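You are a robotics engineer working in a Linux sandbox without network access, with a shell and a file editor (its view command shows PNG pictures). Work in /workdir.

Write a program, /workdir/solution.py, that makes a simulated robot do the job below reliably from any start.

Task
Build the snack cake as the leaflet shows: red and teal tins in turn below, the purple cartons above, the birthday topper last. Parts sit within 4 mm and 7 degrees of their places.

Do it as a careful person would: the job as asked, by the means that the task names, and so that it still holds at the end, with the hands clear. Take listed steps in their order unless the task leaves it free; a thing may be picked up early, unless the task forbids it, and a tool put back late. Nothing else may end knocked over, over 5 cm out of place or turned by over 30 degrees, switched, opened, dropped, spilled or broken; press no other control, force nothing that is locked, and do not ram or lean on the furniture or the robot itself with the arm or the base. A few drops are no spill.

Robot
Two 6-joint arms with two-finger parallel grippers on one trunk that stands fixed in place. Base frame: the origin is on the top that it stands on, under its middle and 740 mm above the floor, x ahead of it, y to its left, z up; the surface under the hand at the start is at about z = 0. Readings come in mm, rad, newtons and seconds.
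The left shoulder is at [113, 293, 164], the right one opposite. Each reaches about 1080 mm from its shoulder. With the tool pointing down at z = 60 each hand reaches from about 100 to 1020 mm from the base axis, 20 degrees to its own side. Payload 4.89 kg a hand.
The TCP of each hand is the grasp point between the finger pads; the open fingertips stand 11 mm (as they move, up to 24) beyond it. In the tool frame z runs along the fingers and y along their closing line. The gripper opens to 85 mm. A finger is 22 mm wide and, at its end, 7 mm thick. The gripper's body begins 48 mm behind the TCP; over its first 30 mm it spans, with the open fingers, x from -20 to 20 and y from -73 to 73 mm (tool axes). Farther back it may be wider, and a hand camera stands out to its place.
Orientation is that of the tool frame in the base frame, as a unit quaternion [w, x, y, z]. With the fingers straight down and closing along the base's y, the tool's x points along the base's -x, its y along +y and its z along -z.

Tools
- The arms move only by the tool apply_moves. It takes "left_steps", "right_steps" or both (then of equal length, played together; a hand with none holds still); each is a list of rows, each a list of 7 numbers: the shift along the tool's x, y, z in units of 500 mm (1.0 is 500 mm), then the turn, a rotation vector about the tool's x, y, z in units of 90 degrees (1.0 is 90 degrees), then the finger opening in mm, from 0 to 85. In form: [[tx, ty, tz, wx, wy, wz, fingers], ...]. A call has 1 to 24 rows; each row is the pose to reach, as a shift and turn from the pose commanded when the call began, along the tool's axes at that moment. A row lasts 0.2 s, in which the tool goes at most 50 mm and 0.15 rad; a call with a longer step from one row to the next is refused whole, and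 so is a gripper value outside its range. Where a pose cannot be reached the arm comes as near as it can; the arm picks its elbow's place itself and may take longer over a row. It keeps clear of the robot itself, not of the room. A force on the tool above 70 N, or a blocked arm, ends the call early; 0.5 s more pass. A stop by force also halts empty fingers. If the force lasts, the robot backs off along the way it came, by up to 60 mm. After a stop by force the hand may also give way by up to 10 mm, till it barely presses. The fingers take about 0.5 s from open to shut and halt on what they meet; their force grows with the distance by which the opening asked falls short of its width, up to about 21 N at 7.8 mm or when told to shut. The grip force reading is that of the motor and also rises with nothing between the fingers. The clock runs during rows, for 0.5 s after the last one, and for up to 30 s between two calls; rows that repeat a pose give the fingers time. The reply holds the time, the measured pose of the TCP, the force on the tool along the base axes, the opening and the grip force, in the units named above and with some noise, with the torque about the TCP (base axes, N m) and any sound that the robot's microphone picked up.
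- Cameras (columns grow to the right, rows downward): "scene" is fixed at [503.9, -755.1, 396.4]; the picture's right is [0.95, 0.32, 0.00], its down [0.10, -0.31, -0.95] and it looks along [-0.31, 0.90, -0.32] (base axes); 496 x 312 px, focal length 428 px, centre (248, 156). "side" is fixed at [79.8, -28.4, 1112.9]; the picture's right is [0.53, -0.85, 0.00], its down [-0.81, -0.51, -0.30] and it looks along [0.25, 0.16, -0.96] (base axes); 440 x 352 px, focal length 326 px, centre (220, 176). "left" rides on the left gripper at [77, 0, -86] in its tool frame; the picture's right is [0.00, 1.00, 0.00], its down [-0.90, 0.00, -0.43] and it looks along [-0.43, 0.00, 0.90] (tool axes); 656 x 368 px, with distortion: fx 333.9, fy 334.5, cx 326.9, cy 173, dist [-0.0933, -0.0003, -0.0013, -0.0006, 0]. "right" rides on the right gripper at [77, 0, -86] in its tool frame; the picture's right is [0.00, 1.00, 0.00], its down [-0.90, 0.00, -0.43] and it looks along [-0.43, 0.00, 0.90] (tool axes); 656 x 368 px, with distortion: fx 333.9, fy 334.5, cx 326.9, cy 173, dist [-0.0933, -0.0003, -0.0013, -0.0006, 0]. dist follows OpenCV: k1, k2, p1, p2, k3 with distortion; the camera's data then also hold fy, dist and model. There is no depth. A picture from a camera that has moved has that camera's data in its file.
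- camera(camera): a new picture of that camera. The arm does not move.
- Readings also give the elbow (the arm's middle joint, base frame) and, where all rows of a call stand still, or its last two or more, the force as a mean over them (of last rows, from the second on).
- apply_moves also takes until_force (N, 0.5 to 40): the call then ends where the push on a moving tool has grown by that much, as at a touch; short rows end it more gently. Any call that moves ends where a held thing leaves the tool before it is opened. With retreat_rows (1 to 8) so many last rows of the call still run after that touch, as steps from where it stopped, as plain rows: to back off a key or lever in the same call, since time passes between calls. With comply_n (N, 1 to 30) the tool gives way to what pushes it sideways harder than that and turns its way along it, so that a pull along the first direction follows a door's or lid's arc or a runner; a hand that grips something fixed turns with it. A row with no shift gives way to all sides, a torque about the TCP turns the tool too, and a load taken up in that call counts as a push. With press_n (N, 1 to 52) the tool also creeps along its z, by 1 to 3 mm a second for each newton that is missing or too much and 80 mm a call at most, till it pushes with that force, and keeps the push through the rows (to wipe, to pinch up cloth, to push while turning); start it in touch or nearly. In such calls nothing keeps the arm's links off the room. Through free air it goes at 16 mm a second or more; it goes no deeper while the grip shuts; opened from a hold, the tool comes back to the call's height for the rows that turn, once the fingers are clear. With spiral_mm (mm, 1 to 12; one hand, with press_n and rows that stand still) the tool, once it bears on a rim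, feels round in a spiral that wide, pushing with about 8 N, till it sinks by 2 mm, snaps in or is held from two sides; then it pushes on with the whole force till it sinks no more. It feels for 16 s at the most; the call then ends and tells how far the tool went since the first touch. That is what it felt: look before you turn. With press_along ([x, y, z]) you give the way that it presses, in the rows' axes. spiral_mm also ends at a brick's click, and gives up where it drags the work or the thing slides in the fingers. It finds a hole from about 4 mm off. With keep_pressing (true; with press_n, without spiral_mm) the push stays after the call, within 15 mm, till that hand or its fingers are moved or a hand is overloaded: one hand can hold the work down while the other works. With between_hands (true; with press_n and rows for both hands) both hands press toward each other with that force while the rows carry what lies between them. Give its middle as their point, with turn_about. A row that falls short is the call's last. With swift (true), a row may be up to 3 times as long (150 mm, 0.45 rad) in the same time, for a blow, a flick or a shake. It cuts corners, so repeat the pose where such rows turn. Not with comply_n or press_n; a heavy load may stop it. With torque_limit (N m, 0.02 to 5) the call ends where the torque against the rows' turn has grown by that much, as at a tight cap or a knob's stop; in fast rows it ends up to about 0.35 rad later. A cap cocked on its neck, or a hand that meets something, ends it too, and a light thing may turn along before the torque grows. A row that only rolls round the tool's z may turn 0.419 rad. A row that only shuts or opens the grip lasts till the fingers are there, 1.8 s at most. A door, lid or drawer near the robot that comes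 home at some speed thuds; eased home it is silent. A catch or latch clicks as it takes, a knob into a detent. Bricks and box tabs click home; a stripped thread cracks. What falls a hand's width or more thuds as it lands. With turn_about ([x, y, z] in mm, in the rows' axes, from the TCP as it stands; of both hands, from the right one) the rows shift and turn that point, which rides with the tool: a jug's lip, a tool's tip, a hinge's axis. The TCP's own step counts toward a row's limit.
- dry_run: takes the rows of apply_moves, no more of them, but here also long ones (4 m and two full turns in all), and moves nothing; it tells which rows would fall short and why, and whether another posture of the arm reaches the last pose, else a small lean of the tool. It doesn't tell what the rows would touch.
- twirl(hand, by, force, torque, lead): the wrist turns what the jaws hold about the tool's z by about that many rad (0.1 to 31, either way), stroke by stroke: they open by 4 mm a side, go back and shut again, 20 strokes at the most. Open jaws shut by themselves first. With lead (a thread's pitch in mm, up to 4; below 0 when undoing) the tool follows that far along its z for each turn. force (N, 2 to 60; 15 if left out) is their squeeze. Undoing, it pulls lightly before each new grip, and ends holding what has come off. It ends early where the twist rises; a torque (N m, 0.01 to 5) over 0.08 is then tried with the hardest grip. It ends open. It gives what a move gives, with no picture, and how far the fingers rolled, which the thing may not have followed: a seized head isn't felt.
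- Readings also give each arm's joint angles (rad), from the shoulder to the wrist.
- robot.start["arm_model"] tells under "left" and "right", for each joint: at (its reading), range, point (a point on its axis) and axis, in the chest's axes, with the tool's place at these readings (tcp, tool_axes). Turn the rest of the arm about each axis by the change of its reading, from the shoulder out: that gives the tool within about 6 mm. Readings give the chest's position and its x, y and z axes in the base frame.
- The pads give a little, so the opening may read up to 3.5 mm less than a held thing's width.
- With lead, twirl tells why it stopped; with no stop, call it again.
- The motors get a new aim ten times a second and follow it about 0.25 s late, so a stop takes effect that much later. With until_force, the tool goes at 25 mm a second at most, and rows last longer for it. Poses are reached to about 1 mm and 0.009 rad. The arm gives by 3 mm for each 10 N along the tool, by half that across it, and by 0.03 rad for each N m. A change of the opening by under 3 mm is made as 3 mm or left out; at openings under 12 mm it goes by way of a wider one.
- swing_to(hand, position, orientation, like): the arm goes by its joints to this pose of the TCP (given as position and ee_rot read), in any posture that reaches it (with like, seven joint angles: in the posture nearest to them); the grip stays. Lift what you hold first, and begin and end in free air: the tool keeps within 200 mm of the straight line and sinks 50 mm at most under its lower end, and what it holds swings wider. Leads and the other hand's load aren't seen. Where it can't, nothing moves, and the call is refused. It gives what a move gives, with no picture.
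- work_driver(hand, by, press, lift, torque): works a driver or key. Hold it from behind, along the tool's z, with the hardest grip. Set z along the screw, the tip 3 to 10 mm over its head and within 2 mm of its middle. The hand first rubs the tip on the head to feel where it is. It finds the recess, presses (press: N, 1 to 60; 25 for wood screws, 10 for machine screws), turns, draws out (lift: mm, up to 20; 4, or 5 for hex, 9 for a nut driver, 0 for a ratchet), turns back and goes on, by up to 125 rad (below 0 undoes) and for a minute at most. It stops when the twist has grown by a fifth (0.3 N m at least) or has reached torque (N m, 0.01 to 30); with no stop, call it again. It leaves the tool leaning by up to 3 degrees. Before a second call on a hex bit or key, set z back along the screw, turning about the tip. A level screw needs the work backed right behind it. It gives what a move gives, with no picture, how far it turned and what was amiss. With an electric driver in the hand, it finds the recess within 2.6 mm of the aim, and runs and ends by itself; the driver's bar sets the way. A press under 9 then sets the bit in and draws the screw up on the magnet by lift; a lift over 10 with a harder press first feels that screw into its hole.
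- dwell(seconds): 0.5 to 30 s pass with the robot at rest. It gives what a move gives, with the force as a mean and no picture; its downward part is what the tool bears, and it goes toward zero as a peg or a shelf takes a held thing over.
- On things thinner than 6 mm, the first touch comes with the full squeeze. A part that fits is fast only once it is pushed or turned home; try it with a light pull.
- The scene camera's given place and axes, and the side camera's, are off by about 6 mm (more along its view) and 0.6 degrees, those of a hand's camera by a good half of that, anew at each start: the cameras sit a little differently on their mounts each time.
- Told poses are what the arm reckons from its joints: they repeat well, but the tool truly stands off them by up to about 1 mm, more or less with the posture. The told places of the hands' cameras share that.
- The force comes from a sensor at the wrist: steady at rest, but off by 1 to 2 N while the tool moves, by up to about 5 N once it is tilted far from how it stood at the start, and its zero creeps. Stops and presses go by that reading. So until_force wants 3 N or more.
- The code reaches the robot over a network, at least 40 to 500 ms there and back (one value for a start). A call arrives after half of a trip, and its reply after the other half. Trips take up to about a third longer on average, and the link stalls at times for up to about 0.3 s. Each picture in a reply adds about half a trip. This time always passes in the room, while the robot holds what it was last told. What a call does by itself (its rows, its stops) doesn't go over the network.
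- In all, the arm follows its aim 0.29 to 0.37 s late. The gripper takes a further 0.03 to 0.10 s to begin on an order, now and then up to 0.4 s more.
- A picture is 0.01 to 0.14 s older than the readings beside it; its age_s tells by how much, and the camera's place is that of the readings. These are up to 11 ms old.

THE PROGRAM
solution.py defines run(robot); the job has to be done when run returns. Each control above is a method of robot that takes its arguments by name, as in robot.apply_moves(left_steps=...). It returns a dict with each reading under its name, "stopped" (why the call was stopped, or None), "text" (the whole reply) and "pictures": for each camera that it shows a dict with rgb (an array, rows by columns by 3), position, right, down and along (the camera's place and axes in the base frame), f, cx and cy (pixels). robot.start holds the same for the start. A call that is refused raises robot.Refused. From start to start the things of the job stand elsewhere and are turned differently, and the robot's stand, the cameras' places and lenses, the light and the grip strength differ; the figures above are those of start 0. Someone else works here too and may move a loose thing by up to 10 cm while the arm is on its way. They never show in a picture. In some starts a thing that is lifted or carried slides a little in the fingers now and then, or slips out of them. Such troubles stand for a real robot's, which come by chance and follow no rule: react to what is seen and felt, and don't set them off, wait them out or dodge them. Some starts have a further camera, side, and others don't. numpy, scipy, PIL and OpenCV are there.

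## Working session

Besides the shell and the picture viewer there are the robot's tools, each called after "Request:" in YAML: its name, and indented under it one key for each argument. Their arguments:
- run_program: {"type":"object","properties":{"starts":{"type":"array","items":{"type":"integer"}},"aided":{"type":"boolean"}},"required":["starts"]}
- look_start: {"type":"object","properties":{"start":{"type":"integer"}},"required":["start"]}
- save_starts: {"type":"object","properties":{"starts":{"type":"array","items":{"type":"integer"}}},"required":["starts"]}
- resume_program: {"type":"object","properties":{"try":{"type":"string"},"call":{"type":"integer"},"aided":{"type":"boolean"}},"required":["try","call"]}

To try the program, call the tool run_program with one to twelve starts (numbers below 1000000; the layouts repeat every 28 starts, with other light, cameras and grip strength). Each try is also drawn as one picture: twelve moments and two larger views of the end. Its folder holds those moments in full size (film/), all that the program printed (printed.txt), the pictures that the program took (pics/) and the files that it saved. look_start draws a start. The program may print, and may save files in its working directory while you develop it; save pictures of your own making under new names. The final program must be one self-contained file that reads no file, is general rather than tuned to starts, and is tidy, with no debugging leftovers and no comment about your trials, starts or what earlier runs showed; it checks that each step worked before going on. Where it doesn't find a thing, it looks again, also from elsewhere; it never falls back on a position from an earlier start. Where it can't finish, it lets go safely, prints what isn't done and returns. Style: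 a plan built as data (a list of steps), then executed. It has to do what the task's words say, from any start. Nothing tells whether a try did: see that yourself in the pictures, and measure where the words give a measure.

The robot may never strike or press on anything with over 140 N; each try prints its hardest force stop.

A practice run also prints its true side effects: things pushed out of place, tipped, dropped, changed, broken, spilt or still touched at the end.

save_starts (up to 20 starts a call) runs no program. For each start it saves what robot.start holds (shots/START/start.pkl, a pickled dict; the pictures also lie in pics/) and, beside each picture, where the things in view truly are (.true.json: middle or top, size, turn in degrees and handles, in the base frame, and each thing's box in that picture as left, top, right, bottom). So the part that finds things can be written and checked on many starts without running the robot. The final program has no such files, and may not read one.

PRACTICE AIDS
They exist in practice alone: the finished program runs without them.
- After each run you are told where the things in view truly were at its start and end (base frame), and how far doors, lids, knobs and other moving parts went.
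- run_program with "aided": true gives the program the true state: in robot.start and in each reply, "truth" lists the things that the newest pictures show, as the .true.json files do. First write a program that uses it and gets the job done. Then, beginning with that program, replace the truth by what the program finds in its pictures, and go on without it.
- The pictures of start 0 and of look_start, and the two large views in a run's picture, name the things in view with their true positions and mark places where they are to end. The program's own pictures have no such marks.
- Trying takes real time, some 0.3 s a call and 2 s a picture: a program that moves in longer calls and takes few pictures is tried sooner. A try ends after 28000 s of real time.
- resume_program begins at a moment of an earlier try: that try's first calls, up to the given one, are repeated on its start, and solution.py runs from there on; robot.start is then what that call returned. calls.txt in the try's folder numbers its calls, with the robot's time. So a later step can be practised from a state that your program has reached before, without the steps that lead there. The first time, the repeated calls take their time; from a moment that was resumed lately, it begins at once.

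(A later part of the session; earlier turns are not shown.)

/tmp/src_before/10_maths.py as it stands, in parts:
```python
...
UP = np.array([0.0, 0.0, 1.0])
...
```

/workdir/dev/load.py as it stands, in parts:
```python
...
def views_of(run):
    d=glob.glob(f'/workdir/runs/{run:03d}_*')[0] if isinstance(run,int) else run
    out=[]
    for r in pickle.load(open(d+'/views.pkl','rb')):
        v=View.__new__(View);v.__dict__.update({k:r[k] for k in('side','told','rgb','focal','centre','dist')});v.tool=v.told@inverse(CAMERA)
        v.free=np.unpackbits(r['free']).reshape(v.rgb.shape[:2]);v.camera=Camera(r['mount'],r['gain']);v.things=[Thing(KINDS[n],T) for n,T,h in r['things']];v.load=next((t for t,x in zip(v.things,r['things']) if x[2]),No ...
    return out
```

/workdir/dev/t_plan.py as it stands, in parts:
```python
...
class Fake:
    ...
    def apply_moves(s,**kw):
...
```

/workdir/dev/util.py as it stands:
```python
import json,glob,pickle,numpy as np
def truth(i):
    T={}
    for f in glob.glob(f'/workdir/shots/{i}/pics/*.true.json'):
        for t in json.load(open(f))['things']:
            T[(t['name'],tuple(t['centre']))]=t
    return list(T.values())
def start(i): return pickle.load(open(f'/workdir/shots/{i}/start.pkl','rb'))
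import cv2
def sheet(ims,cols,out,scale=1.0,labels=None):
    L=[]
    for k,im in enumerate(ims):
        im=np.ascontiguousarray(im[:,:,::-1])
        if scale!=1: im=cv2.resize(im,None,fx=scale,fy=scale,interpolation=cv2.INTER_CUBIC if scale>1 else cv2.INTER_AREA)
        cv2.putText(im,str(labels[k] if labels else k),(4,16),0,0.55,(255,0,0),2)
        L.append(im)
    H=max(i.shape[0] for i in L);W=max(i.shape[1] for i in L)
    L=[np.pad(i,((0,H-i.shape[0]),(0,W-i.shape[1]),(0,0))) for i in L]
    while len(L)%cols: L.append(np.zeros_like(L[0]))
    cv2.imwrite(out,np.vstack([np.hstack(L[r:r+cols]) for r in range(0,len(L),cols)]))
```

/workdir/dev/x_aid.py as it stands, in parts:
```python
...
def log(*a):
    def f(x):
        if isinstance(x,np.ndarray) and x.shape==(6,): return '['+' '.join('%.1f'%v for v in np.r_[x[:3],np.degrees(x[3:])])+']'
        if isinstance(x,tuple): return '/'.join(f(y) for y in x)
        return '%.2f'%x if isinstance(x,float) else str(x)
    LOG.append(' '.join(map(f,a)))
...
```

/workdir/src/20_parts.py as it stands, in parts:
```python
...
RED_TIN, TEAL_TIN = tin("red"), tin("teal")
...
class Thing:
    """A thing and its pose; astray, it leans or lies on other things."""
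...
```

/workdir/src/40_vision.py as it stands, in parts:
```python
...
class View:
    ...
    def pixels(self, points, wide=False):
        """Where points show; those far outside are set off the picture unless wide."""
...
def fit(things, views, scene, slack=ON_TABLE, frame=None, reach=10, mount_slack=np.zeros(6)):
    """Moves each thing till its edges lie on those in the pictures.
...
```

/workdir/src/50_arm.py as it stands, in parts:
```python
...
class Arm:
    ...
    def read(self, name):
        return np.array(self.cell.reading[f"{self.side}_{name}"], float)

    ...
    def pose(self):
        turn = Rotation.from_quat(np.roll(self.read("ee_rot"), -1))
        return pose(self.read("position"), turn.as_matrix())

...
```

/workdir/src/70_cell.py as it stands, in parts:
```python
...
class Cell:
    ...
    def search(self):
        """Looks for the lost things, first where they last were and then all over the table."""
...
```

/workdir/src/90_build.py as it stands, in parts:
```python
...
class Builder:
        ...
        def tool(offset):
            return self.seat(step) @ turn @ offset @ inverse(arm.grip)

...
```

View /tmp/a.png

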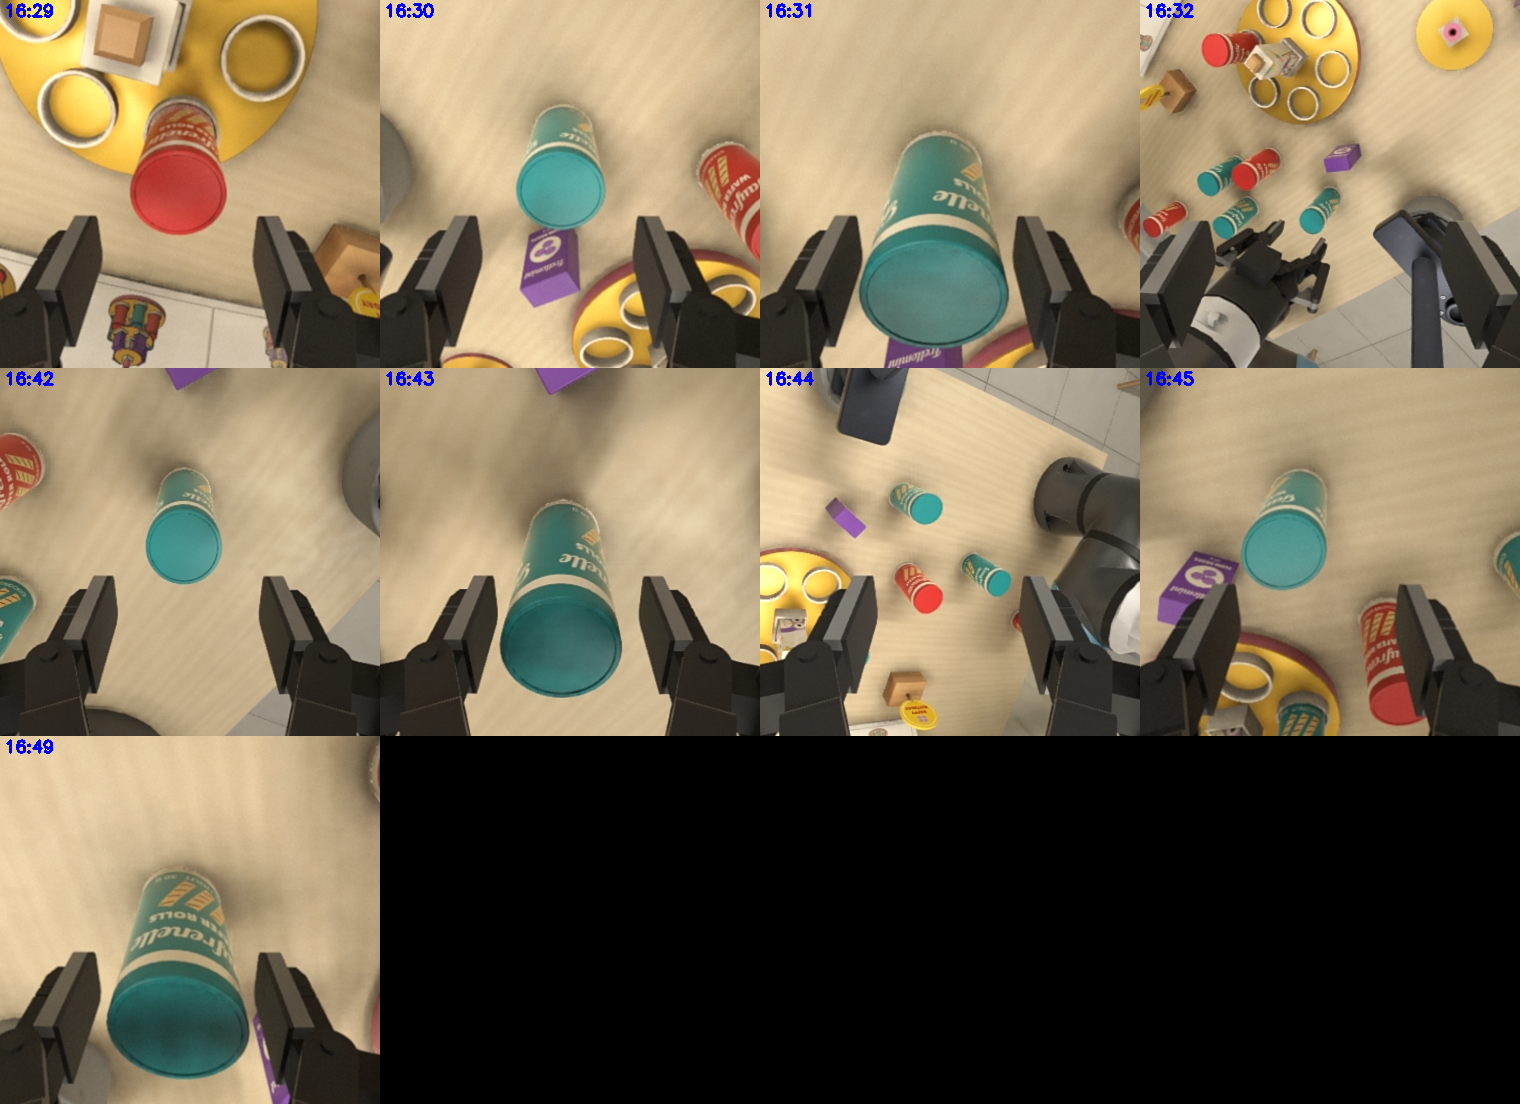

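```bash
cd /workdir/dev; cat > lid.py <<'EOF'
from load import *
def lid(v,c,col):
    x,y=np.meshgrid(np.arange(-30,30,.25),np.arange(-30,30,.25));R=v.tool[:3,:3];u=R[:,1]*(1,1,0);u/=norm(u);w=np.cross(UP,u)
    P=c*(1,1,0)+x[...,None]*u-y[...,None]*w+89*UP
    im=cv2.remap(v.rgb,v.pixels(P).astype(np.float32),None,cv2.INTER_CUBIC);cv2.circle(im,(120,120),int(20.85*4),(255,255,0),1);cv2.putText(im,col+' %.0f'%np.degrees(np.arctan2(u[1],u[0])),(2,14),0,.5,(0,0,255),1);return im
rows=[]
for run,ks in (('046_start16',(30,31,39,40,42,43,45,49)),('044_start16',None)):
    V=views_of('/workdir/runs/'+run);row=[]
    if ks is None: ks=[k for k,v in enumerate(V) if norm(v.tool[:2,3]-(132,100))<70 and v.tool[2,3]<170][:4]
    for k in ks:
        v=V[k];t=min((t for t in v.things if t.kind is TEAL_TIN),key=lambda t:norm(t.pose[:2,3]-(132,100)));t=Thing(t.kind,t.pose);fit([t],[v],[],reach=14);row.append(lid(v,t.pose[:3,3],str(k)))
    rows+=row
rows+=[rows[0]*0]*(-len(rows)%6)
cv2.imwrite('/tmp/a.png',np.vstack([np.hstack(rows[i:i+6]) for i in range(0,len(rows),6)])[...,::-1])
EOF
python lid.py; grep -h "touch" ../runs/046_*/log.txt | awk '{k=($3>30?"t":"c")" "$2" "$3; n[k]++; s[k]+=$4} END{for(k in n) printf "%s n=%d f=%.1f\n",k,n[k],s[k]/n[k]}' | sort | tr '\n' ';'
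```

```text
c 1.00 19.50 n=2 f=1.5;c 1.00 19.60 n=1 f=0.8;c 1.00 19.90 n=1 f=0.6;c 1.08 19.50 n=3 f=1.9;c 1.08 19.60 n=1 f=1.4;c 1.16 19.50 n=1 f=2.9;c 1.16 19.60 n=1 f=0.9;c 1.24 19.60 n=1 f=2.3;t 1.00 35.10 n=6 f=1.3;t 1.00 35.20 n=3 f=1.3;t 1.00 35.40 n=2 f=0.9;t 1.00 35.50 n=5 f=1.0;t 1.00 35.60 n=11 f=1.1;t 1.00 35.70 n=13 f=1.0;t 1.00 41.20 n=3 f=1.5;t 1.00 41.30 n=6 f=1.0;t 1.00 41.50 n=24 f=0.9;t 1.00 41.60 n=27 f=1.0;t 1.00 41.70 n=14 f=1.0;t 1.00 42.00 n=1 f=0.6;t 1.00 43.00 n=1 f=0.1;t 1.08 35.10 n=3 f=1.5;t 1.08 35.30 n=4 f=1.6;t 1.08 35.40 n=2 f=1.4;t 1.08 35.50 n=10 f=1.0;t 1.08 35.60 n=6 f=0.8;t 1.08 35.70 n=4 f=1.1;t 1.08 35.90 n=2 f=0.9;t 1.08 36.00 n=7 f=0.9;t 1.08 41.10 n=1 f=1.8;t 1.08 41.20 n=5 f=2.0;t 1.08 41.30 n=1 f=0.3;t 1.08 41.50 n=13 f=1.6;t 1.08 41.60 n=24 f=1.7;t 1.08 41.70 n=14 f=0.8;t 1.08 41.90 n=1 f=0.8;t 1.08 42.00 n=2 f=0.8;t 1.16 35.10 n=6 f=1.7;t 1.16 35.20 n=6 f=1.5;t 1.16 35.30 n=9 f=1.7;t 1.16 35.40 n=2 f=1.2;t 1.16 35.50 n=2 f=0.5;t 1.16 35.60 n=2 f=1.1;t 1.16 35.70 n=5 f=1.0;t 1.16 36.00 n=1 f=0.5;t 1.16 41.10 n=6 f=1.8;t 1.16 41.20 n=2 f=2.1;t 1.16 41.30 n=7 f=2.1;t 1.16 41.50 n=7 f=1.1;t 1.16 41.60 n=9 f=1.2;t 1.16 41.70 n=3 f=1.8;t 1.16 42.00 n=2 f=1.1;t 1.16 42.20 n=1 f=1.0;t 1.24 34.70 n=1 f=0.0;t 1.24 35.10 n=1 f=1.2;t 1.24 35.30 n=3 f=2.3;t 1.24 35.40 n=2 f=1.3;t 1.24 35.50 n=6 f=0.8;t 1.24 35.60 n=5 f=1.2;t 1.24 35.70 n=5 f=1.1;t 1.24 41.10 n=1 f=2.1;t 1.24 41.20 n=2 f=1.8;t 1.24 41.50 n=7 f=1.3;t 1.24 41.60 n=8 f=1.4;t 1.24 41.70 n=1 f=0.9;t 1.24 42.00 n=1 f=1.0;t 1.25 35.10 n=2 f=1.7;t 1.25 41.10 n=1 f=1.0;t 1.25 41.20 n=2 f=1.8;t 1.25 41.30 n=3 f=0.4;t 1.25 41.50 n=3 f=1.8;t 1.25 41.60 n=1 f=2.3;t 1.25 41.70 n=1 f=2.2;t 1.32 35.10 n=3 f=1.8;t 1.32 35.20 n=5 f=1.6;t 1.32 35.30 n=5 f=1.8;t 1.32 35.40 n=1 f=1.4;t 1.32 35.50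 n=2 f=1.1;t 1.32 36.70 n=2 f=0.1;t 1.32 41.10 n=1 f=1.9;t 1.32 41.20 n=1 f=1.1;t 1.32 41.30 n=1 f=2.0;t 1.32 41.50 n=4 f=1.6;t 1.32 41.60 n=3 f=2.3;t 1.33 35.10 n=3 f=0.8;t 1.33 35.20 n=1 f=1.5;t 1.33 35.30 n=1 f=2.2;t 1.33 41.20 n=3 f=1.8;t 1.33 41.30 n=4 f=1.1;t 1.33 41.50 n=2 f=1.3;t 1.33 41.70 n=1 f=1.9;t 1.40 35.10 n=2 f=1.6;t 1.40 35.40 n=1 f=1.4;t 1.40 35.50 n=1 f=0.5;t 1.40 36.70 n=1 f=0.0;t 1.40 36.80 n=1 f=0.0;t 1.40 41.50 n=1 f=2.5;t 1.40 41.60 n=1 f=0.1;t 1.41 34.80 n=1 f=0.1;t 1.41 35.10 n=2 f=1.4;t 1.41 35.50 n=1 f=1.3;t 1.41 41.10 n=1 f=1.8;t 1.41 41.20 n=2 f=1.7;t 1.41 41.30 n=3 f=1.2;t 1.41 41.50 n=1 f=2.3;t 1.48 34.70 n=1 f=0.0;t 1.48 35.10 n=1 f=1.7;t 1.49 35.10 n=3 f=1.8;t 1.49 35.40 n=1 f=0.2;t 1.49 41.10 n=1 f=1.3;t 1.49 41.30 n=1 f=1.1;t 1.49 41.50 n=1 f=1.2;t 1.49 41.70 n=1 f=0.6;t 1.50 40.20 n=2 f=0.2;t 1.57 34.40 n=1 f=4.1;t 1.57 34.70 n=1 f=1.3;t 1.57 35.40 n=1 f=0.0;t 1.57 41.00 n=1 f=2.2;t 1.57 41.10 n=1 f=1.6;t 1.57 41.20 n=1 f=1.0;t 1.57 41.30 n=1 f=0.8;t 1.58 35.10 n=1 f=2.3;t 1.58 40.20 n=1 f=0.0;t 1.65 34.70 n=1 f=0.3;t 1.65 34.80 n=1 f=0.1;t 1.65 34.90 n=1 f=0.1;t 1.65 41.20 n=2 f=1.7;t 1.65 41.30 n=1 f=1.6;t 1.66 34.80 n=1 f=0.1;t 1.73 34.30 n=1 f=1.0;t 1.74 34.70 n=1 f=1.0;t 1.75 40.20 n=2 f=0.1;t 1.81 34.70 n=1 f=1.0;t 1.82 34.30 n=1 f=0.8;t 1.82 35.40 n=1 f=0.5;t 1.83 40.20 n=1 f=0.1;t 1.89 34.30 n=1 f=0.9;t 1.90 34.00 n=1 f=0.6;t 1.90 34.30 n=1 f=1.1;t 1.90 34.70 n=1 f=1.1;t 1.90 34.80 n=1 f=0.1;t 1.90 35.40 n=1 f=0.9;t 1.91 34.30 n=1 f=1.0;t 1.97 34.70 n=1 f=1.3;t 1.98 34.00 n=1 f=0.5;t 1.98 34.30 n=1 f=1.4;t 1.98 34.70 n=1 f=1.5;t 1.98 35.40 n=1 f=0.6;t 1.99 34.30 n=1 f=1.1;t 2.00 40.20 n=2 f=0.0;t 2.06 34.00 n=1 f=0.1;t 2.06 34.30 n=1 f=1.5;t 2.07 34.30 n=1 f=0.3;t 2.08 40.20 n=1 f=0.0;t 2.15 34.10 n=1 f=0.7;t 2.23 34.10 n=1 f=0.3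;t 2.25 40.20 n=2 f=0.1;t 2.31 34.00 n=1 f=0.1;t 2.32 34.10 n=1 f=1.3;t 2.33 40.20 n=1 f=0.1;t 2.48 34.10 n=1 f=0.1;t 2.50 39.20 n=1 f=0.1;t 2.50 39.50 n=1 f=0.5;t 2.56 33.60 n=1 f=0.7;t 2.58 39.20 n=1 f=0.1;t 2.58 39.50 n=1 f=0.4;t 2.73 33.70 n=1 f=1.0;t 2.75 39.20 n=1 f=0.0;t 2.83 39.20 n=1 f=0.0;t 2.83 39.50 n=1 f=0.1;t 3.00 39.20 n=1 f=0.1;t 3.08 39.20 n=1 f=0.0;t 3.08 39.50 n=1 f=1.4;t 3.25 39.20 n=1 f=0.0;t 3.33 39.20 n=1 f=0.0;t 3.50 38.50 n=1 f=0.0;t 3.58 38.50 n=1 f=0.4;t 3.75 38.50 n=1 f=0.0;
```

View /tmp/a.png

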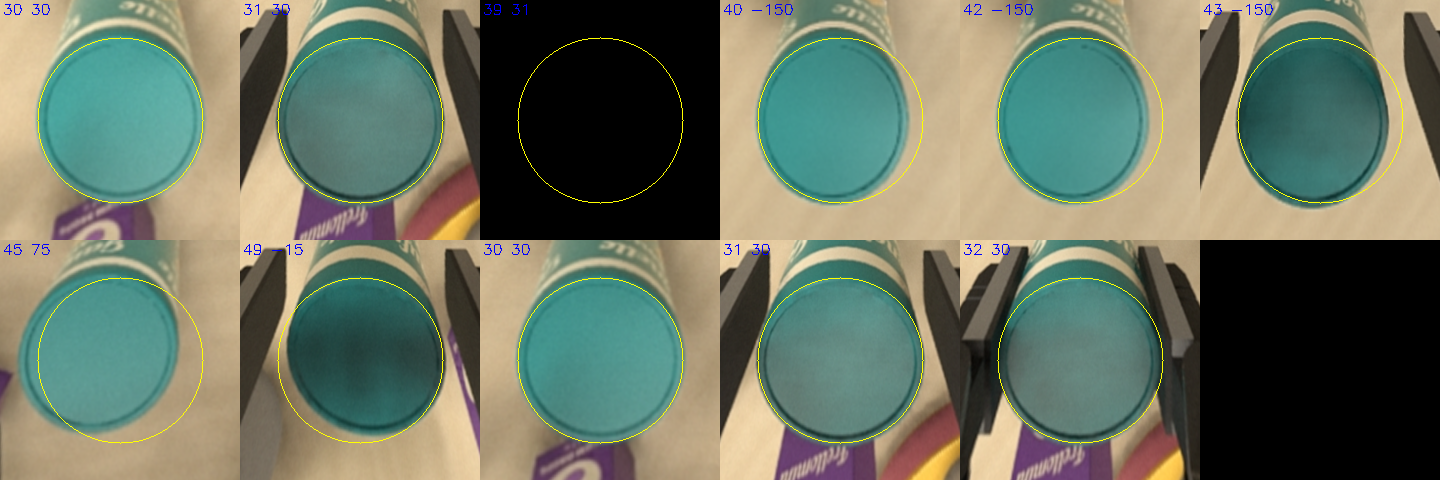

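```bash
cd /workdir/dev; cat > r.py <<'EOF'
import glob,re
for run in ('044','046'):
  for d in sorted(glob.glob(f'/workdir/runs/{run}_*')):
    o=[]
    for blk in open(d+'/log.txt').read().split('\n== ')[1:]:
        name=blk.split(' True')[0].split(' False')[0];side=re.search(r'left|right',blk)[0][0]
        t=re.findall(r'touch ([\d.]+) ([\d.]+) ([\d.]+)',blk);g=re.search(r'gap ([\d.]+) ([\d.]+)',blk);l=re.findall(r'load .*?\] ([\d.]+)',blk)
        if not t: continue
        if run=='044':
            if name=='carton': o.append(f"{side}{float(t[0][1]):.1f}>{float(g[1]):.1f}/{g[2]}")
        elif len(t)>6: o.append(f"\n   {name[:3]} {side} "+' '.join(f'{float(b):.1f}/{c}' for a,b,c in t)+' L '+' '.join(l[:3]))
    print(d[-8:],*o)
EOF
python r.py
```

```text
_start11
_start12 l35.7>34.0/5.1 r35.7>34.0/5.0 r34.7>40.1/0.0 r34.7>40.1/0.1 r34.7>40.1/0.2 r34.7>40.1/0.0 r34.7>40.1/0.0 r34.7>40.1/0.0 r34.7>40.1/0.1
_start14 l35.7>34.3/5.6 r35.7>34.0/7.4 r36.0>34.3/5.7 r35.7>34.3/5.6
_start15
_start16 l36.0>33.9/9.0 r35.7>35.3/2.0 r35.7>35.3/2.2 r35.7>35.3/2.4
_start18 l35.7>33.9/6.9 l36.0>34.5/6.0 l35.7>33.9/8.1 l36.0>34.5/6.4
_start19 r35.6>34.1/6.4 r36.1>34.1/6.3 r36.1>34.1/5.6 r35.2>34.1/6.6
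4_start2 r35.6>35.3/1.9 l35.6>34.4/6.5 l35.3>34.4/6.3
4_start6 l35.7>33.9/6.4 l36.0>33.9/6.4 l35.1>33.9/5.2 l19.5>18.9/8.5
4_start7 r36.0>34.0/5.5 r35.6>34.0/5.2 r35.6>34.4/5.4 r35.6>34.4/5.2
4_start8 l35.6>35.2/2.4 r35.2>35.2/2.3 r35.2>35.2/1.9 r35.6>35.2/2.1
4_start9
_start11 
   tea l 41.2/1.2 41.6/1.4 41.6/0.5 41.2/1.5 41.2/1.1 41.6/0.1 41.2/1.5 L 1.4 1.8 1.0 
   car l 35.1/1.1 35.5/0.8 35.1/1.4 35.5/1.2 35.1/1.3 35.5/0.5 35.1/1.7 L 1.7 1.3 1.5
_start12 
   car r 35.7/1.0 35.4/1.6 35.7/1.4 35.4/1.1 36.7/0.0 34.7/1.3 34.7/0.3 34.3/1.1 34.7/1.5 L 0.5 0.9 0.5 
   car l 35.7/1.3 35.4/1.1 35.7/0.8 35.4/1.5 36.7/0.1 35.4/0.0 34.3/0.8 35.4/0.9 34.3/1.4 L 0.9 0.6 0.8 
   car r 35.4/0.7 36.0/1.2 35.4/1.2 35.7/1.2 35.4/1.4 35.4/1.4 34.7/0.0 34.3/1.0 34.7/1.0 34.3/0.9 34.7/1.3 L 0.8 1.0 0.9 
   car r 35.4/1.1 36.0/0.9 35.4/1.3 34.7/0.0 35.4/0.2 34.7/1.0 35.4/0.5 34.7/1.1 35.4/0.6 34.3/1.5 L 1.3 1.1 1.0
_start13 
   red l 41.3/0.6 41.7/0.0 41.3/1.6 41.3/1.0 41.3/1.1 41.3/0.8 41.3/1.6 L 1.8 2.1 1.9
_start15
_start16 
   tea l 43.0/0.1 41.3/0.1 40.2/0.1 40.2/0.0 40.2/0.0 40.2/0.0 39.2/0.1 39.2/0.0 39.2/0.1 39.2/0.0 38.5/0.0 38.5/0.0 L  
   tea r 41.3/0.8 41.3/0.3 41.3/0.2 40.2/0.0 40.2/0.1 40.2/0.0 40.2/0.1 39.2/0.1 39.2/0.0 39.2/0.0 39.2/0.0 38.5/0.4 L  
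   tea l 41.3/0.1 41.3/0.0 40.2/0.2 40.2/0.1 40.2/0.0 40.2/0.1 39.5/0.5 39.5/0.4 39.5/0.1 39.5/1.4 L 2.4 2.0 1.1
_start18 
   tea l 41.5/0.6 41.2/0.9 41.5/0.4 41.2/1.4 41.5/1.2 41.2/1.0 41.2/1.9 L 1.7 1.8 2.5
6_start2
_start22
_start24
_start26 
   car r 35.6/1.1 35.6/0.4 35.2/1.5 34.8/0.1 34.8/0.1 34.3/1.0 34.3/1.1 34.3/0.3 34.1/1.3 L 1.0 0.9 1.3 
   car r 35.6/1.4 35.6/0.9 35.2/1.4 35.6/0.7 35.2/1.3 36.7/0.0 34.8/0.1 34.8/0.1 34.1/0.7 34.1/0.3 34.1/0.1 33.7/1.0 L 0.8 1.3 1.1
_start27
6_start9 
   car l 35.7/1.1 35.9/0.9 35.3/1.4 35.7/0.9 35.3/1.2 36.8/0.0 34.9/0.1 34.0/0.6 34.0/0.5 34.0/0.1 34.0/0.1 33.6/0.7 L 1.8 0.9 0.8
```

```bash
cd /workdir; awk '$2>150 && $2<185' runs/046_start16/calls.txt | awk '{printf "%s:%.1f%s ",$1,$2-p,($4=="apply_moves"?"":"("$4")");p=$2}'; echo; head -3 runs/046_start16/calls.txt; cat dev/x_crush.py | head -30; grep -n "^==" runs/014_start57/log.txt | cut -c1-420 | head -12
```

```text
71:150.9 72:0.1(camera) 73:1.6 74:2.4 75:0.1(camera) 76:0.8(dry_run) 77:1.1 78:3.3 79:0.1(camera) 80:1.6 81:3.5 82:0.1(camera) 83:1.8 84:1.3 85:1.3 86:1.2 87:1.3 88:1.3 89:1.3 90:1.1 91:1.3 92:1.3 93:1.3 94:1.3 95:1.3 96:1.2 
1 4.1 s apply_moves
2 4.2 s camera
3 7.0 s apply_moves
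def _run(robot):
    b=Builder(robot,make_plan());cell=b.cell;_detect(cell);cell.lost=[];b.cake=cell.all(BOARD)[0]
    for t,under in zip([t for t in cell.things if t.kind in(RED_TIN,TEAL_TIN)][:4]+cell.all(CARTON)[:2],(3,5,8,14,4,14)):
        g=next(grasps(cell.arms,t,t.pose),None)
        if not g: continue
        arm=g.arm;T=t.pose@g.tool;arm.other.make_way([T]);arm.fingers(g.width+14);arm.go(T);arm.fingers(g.width-under);r=cell.reading
        print(t.kind.name,t.pose[:2,3],under,arm.gap,arm.read('grasp_force'),r['stopped'],[l for l in r['text'].split('\n') if 'sound' in l or 'heard' in l]);robot.dwell(seconds=3);arm.fingers(g.width+14);arm.withdraw();arm.look()
11:== 56 41 21 1.1:41.6/0.8 1.2:41.6/1.2 1.1:41.2/2.4 1.2:41.6/0.8 1.1:41.6/0.6 1.1:41.2/1.5 1.1:41.6/1.3 1.1:41.6/0.3 1.2:41.2/1.4 1.1:41.6/1.1 1.2:41.6/0.4 1.1:41.2/1.7 1.1:41.6/1.1 1.1:41.6/0.9 1.1:41.2/2.2 1.1:41.6/0.4 1.2:41.6/0.5 1.1:41.2/1.2 1.2:41.6/0.8 1.1:41.6/0.4 <1.1:41.6/0.1[] 0.9:41.6/0.1 1.0:41.6/0.0>
12:== 56 40.50 50 1.2:41.2/1.2 1.1:41.6/0.9 1.1:41.2/2.1 1.2:41.2/0.7 1.1:41.2/1.8 1.1:41.2/1.8 1.2:41.2/1.7 1.1:41.6/1.0 1.2:41.2/1.6 1.1:41.2/1.0 1.1:41.2/1.6 1.2:41.2/0.8 1.1:41.2/2.0 1.2:41.2/1.3 1.2:41.2/2.1 1.1:41.2/0.4 1.2:41.2/2.5 1.1:41.2/0.9 1.1:41.2/2.2 1.1:41.6/1.2 1.1:41.2/1.1 1.2:41.2/1.4 1.1:41.2/2.3 1.1:41.2/1.1 1.1:41.2/1.8 1.2:41.2/1.1 1.1:41.2/1.8 1.1:41.2/0.9 1.1:41.2/2.4 1.1:41.6/0.4 1.2:41.2/1.5
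13:== 45 41 2 1.2:41.6/0.5(1.5:45.1/0.1) <1.2:41.6/0.2[] 0.9:41.6/0.1 0.9:41.6/0.1>
14:== 45 40.50 50 1.1:41.2/2.0 0.9:41.2/2.4 1.1:41.6/1.0 1.2:41.2/2.1(1.5:45.1/0.1) 1.2:41.2/3.1 0.9:41.6/0.8 1.2:41.2/2.4(1.5:45.1/0.0) 1.5:41.2/2.8 1.1:41.6/0.7(1.6:45.1/0.1) 1.1:41.2/2.1 1.2:41.2/3.1 0.9:41.6/0.9(1.6:45.1/0.0) 1.1:41.2/1.7(1.6:45.1/0.1) 0.9:41.2/2.6 1.1:41.6/0.8 1.2:41.2/2.4 0.9:41.2/2.6 1.1:41.6/1.2 1.2:41.2/2.0(1.5:45.1/0.1) 1.2:41.2/3.2 0.9:41.6/1.1(1.6:45.1/0.1) 1.1:41.2/2.2(1.6:45.1/0.1) 1.2:
15:== 70 40.50 41 1.1:41.6/0.9 1.2:41.2/2.6 1.3:41.2/2.2 1.1:41.6/1.2 1.2:41.2/1.7 1.1:41.2/2.7 1.1:41.6/1.5 1.2:41.2/2.1 1.1:41.2/3.3 1.2:41.6/1.9 1.2:41.2/2.0 1.3:41.6/1.0 1.2:41.2/2.0 1.1:41.2/1.7 1.1:41.6/1.1 1.2:41.2/2.4 1.1:41.6/1.0 1.1:41.2/1.9 1.4:41.6/0.7(1.5:70.3/0.0) 1.1:41.2/1.9 1.1:41.6/0.5 1.2:41.2/2.4 1.1:41.6/1.1 1.2:41.2/2.2 1.1:41.6/1.4 1.4:41.2/2.3 1.1:41.6/1.2 1.1:41.2/1.8 1.2:41.6/0.4 1.1:41.2/2.
16:== 56 39.50 50 1.1:41.2/5.3 1.1:41.2/3.2 1.2:41.2/3.7 1.1:41.6/3.8 1.1:41.6/3.0 1.2:41.6/3.2 1.1:41.6/3.0 1.1:41.6/2.8 1.2:41.6/3.2 1.1:41.6/2.8 1.1:41.6/2.6 1.1:41.6/2.8 1.1:41.6/3.0 1.2:41.6/2.5 1.1:41.6/3.4 1.2:41.6/3.2 1.1:41.6/2.8 1.1:41.6/3.2 1.1:41.6/2.8 1.1:41.6/3.6 1.2:41.6/2.8 1.1:41.6/2.7 1.1:41.6/3.0 1.2:41.6/2.8 1.3:41.6/3.4 1.2:41.6/3.2 1.1:41.6/3.7 1.1:41.6/3.1 1.2:41.6/2.5 1.1:41.6/2.3 1.2:41.6/3.3
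```

```bash
cd /workdir; cat > solution.py <<'EOF'
import cv2, numpy as np
def run(robot):
    t=[robot.start['clock']]
    def f(*o):
        r=robot.apply_moves(left_steps=[[0]*6+[x] for x in o]);print(o,round(r['clock']-t[0],1),r['left_finger_gap'],r['left_grasp_force'],r['stopped']);t[0]=r['clock'];return r
    def pic(n):
        r=robot.camera(camera='left');cv2.imwrite(f'p{n}.png',r['pictures']['left']['rgb'][100:,200:460,::-1]);print('pic',r['left_finger_gap'],r['left_grasp_force'])
    pic(0) if 0 else 0
    print(f(41,41)['text'][:400]);pic(1)
    r=robot.dwell(seconds=1);print(r['left_finger_gap'],r['left_grasp_force']);pic(2)
    f(56,56);pic(3)
EOF
```

```text
(no output)
```

Request:
resume_program:
  try: "046_start16"
  call: 82
  aided: true

```text
start 16: the program crashed; ended at 167 s after 2 calls; force stops 0; side effects: cake tin3 is still touched; picture: runs/047_start16/film.png
truly, at the start (base frame, mm): round cake board middle [328.0, -21.0, 19.0], turned -88.0 degrees; square pillar middle [404.0, 286.0, 52.0], turned 76.0 degrees; red wafer roll tin middle [249.0, 139.0, 45.0], turned -155.0 degrees; teal wafer roll tin middle [216.0, 252.0, 45.0], turned 114.0 degrees; red wafer roll tin middle [318.0, 413.0, 45.0], turned 145.0 degrees; teal wafer roll tin middle [132.0, 100.0, 45.0], turned -131.0 degrees; red wafer roll tin middle [515.0, 394.0, 45.0], turned 172.0 degrees; teal wafer roll tin middle [284.0, 207.0, 45.0], turned -10.0 degrees; middle tier middle [437.0, -234.0, 42.0], turned -2.0 degrees; plum drop carton middle [159.0, -285.0, 31.0], turned 32.0 degrees; plum drop carton middle [306.0, -247.0, 31.0], turned 80.0 degrees; plum drop carton middle [363.0, -363.0, 31.0], turned 35.0 degrees; plum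 drop carton middle [169.0, 19.0, 31.0], turned -122.0 degrees; top tier middle [195.0, -199.0, 22.0], turned 82.0 degrees; birthday topper middle [456.0, 189.0, 57.0], turned -93.0 degrees; leaflet middle [632.0, 23.0, 133.0], turned -90.0 degrees
truly, at the end (base frame, mm): round cake board middle [328.0, -21.0, 19.0], turned -88.0 degrees; square pillar middle [328.0, -21.0, 68.0], turned 92.0 degrees; red wafer roll tin middle [249.0, 139.0, 45.0], turned -155.0 degrees; teal wafer roll tin middle [216.0, 252.0, 45.0], turned 114.0 degrees; red wafer roll tin middle [318.0, 413.0, 45.0], turned 145.0 degrees; teal wafer roll tin middle [132.0, 100.0, 45.0], turned -131.0 degrees; red wafer roll tin middle [385.0, 14.0, 61.0], turned 171.0 degrees; teal wafer roll tin middle [284.0, 207.0, 45.0], turned -10.0 degrees; middle tier middle [437.0, -234.0, 42.0], turned -2.0 degrees; plum drop carton middle [159.0, -285.0, 31.0], turned 32.0 degrees; plum drop carton middle [306.0, -247.0, 31.0], turned 80.0 degrees; plum drop carton middle [363.0, -363.0, 31.0], turned 35.0 degrees; plum drop carton middle [169.0, 19.0, 31.0], turned -122.0 degrees; top tier middle [195.0, -199.0, 22.0], turned 82.0 degrees; birthday topper middle [456.0, 189.0, 57.0], turned -93.0 degrees; topper holder middle [457.0, 189.0, 15.0], turned 87.0 degrees
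(41, 41) 1.3 41.6 1.4 None
clock: 166.9
left_position: [131.2, 100.5, 78.7]
left_ee_rot: [-0.001, 0.498, 0.867, 0.0]
left_force: [-0.6, -0.5, 0.6]
left_mean force: [-0.44, -0.26, 0.58]
left_moment: [0.1, -0.08, -0.02]
left_finger_gap: 41.6
left_grasp_force: 1.4
left_joint angles: [0.929, -0.232, 0.0, 2.517, 2.283, 1.569, -0.115]
left_elbow: [-3.8, 494.0, 577.9]
right_position: [568.0, -394.3, 316.4]
right_ee_rot: [0.0, 0.10
Traceback (most recent call last):
  File "solution.py", line 9, in run
    print(f(41,41)['text'][:400]);pic(1)
                                  ~~~^^^
  File "solution.py", line 7, in pic
    r=robot.camera(camera='left');cv2.imwrite(f'p{n}.png',r['pictures']['left']['rgb'][100:,200:460,::-1]);print('pic',r['left_finger_gap'],r['left_grasp_force'])
                                                                                                                       ~^^^^^^^^^^^^^^^^^^^
KeyError: 'left_finger_gap'
```

```bash
cd /workdir; ls; wc -l src/*.py; ls dev; cat build.sh
```

```text
__pycache__
build.sh
dev
pics
runs
shots
solution.py
src
start0
   12 src/00_head.py
   57 src/10_maths.py
  153 src/20_parts.py
  120 src/30_body.py
  262 src/40_vision.py
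  212 src/45_find.py
   82 src/47_track.py
  366 src/50_arm.py
   78 src/60_grips.py
  211 src/70_cell.py
   32 src/80_plan.py
  429 src/90_build.py
 2014 total
a.png
a.py
a.txt
b.png
b.txt
ed.py
explib.py
geo0.pkl
geo0.py
kin0.py
lay.py
lay0.png
lay1.png
lid.py
load.py
near.py
o.png
ortho.py
pl.sh
plot.py
r.py
r_head.py
rep.py
scene0.png
sdata.py
shm.py
shw.py
side0.png
sq_sum.py
sum.py
t2.py
t_cam.py
t_dry.py
t_find.py
t_fit.py
t_leaf.py
t_miss.py
t_plan.py
t_seat.py
t_self.py
t_track.py
util.py
why.py
x_aid.py
x_crush.py
x_drop.py
x_dry.py
x_dry2.py
x_house.py
x_mast.py
x_probe.py
x_sq.py
x_sq2.py
x_survey.py
#!/bin/bash
# usage: build.sh [extra dev file]; joins src/*.py (and the extra file) into solution.py
cd /workdir
python - "$@" <<'P'
import glob,sys
parts=[open(f).read().strip('\n') for f in sorted(glob.glob('src/[0-9]*.py'))+sys.argv[1:]]
open('solution.py','w').write('\n\n\n'.join(parts)+'\n')
P
python -m py_compile solution.py && wc -l solution.py
```

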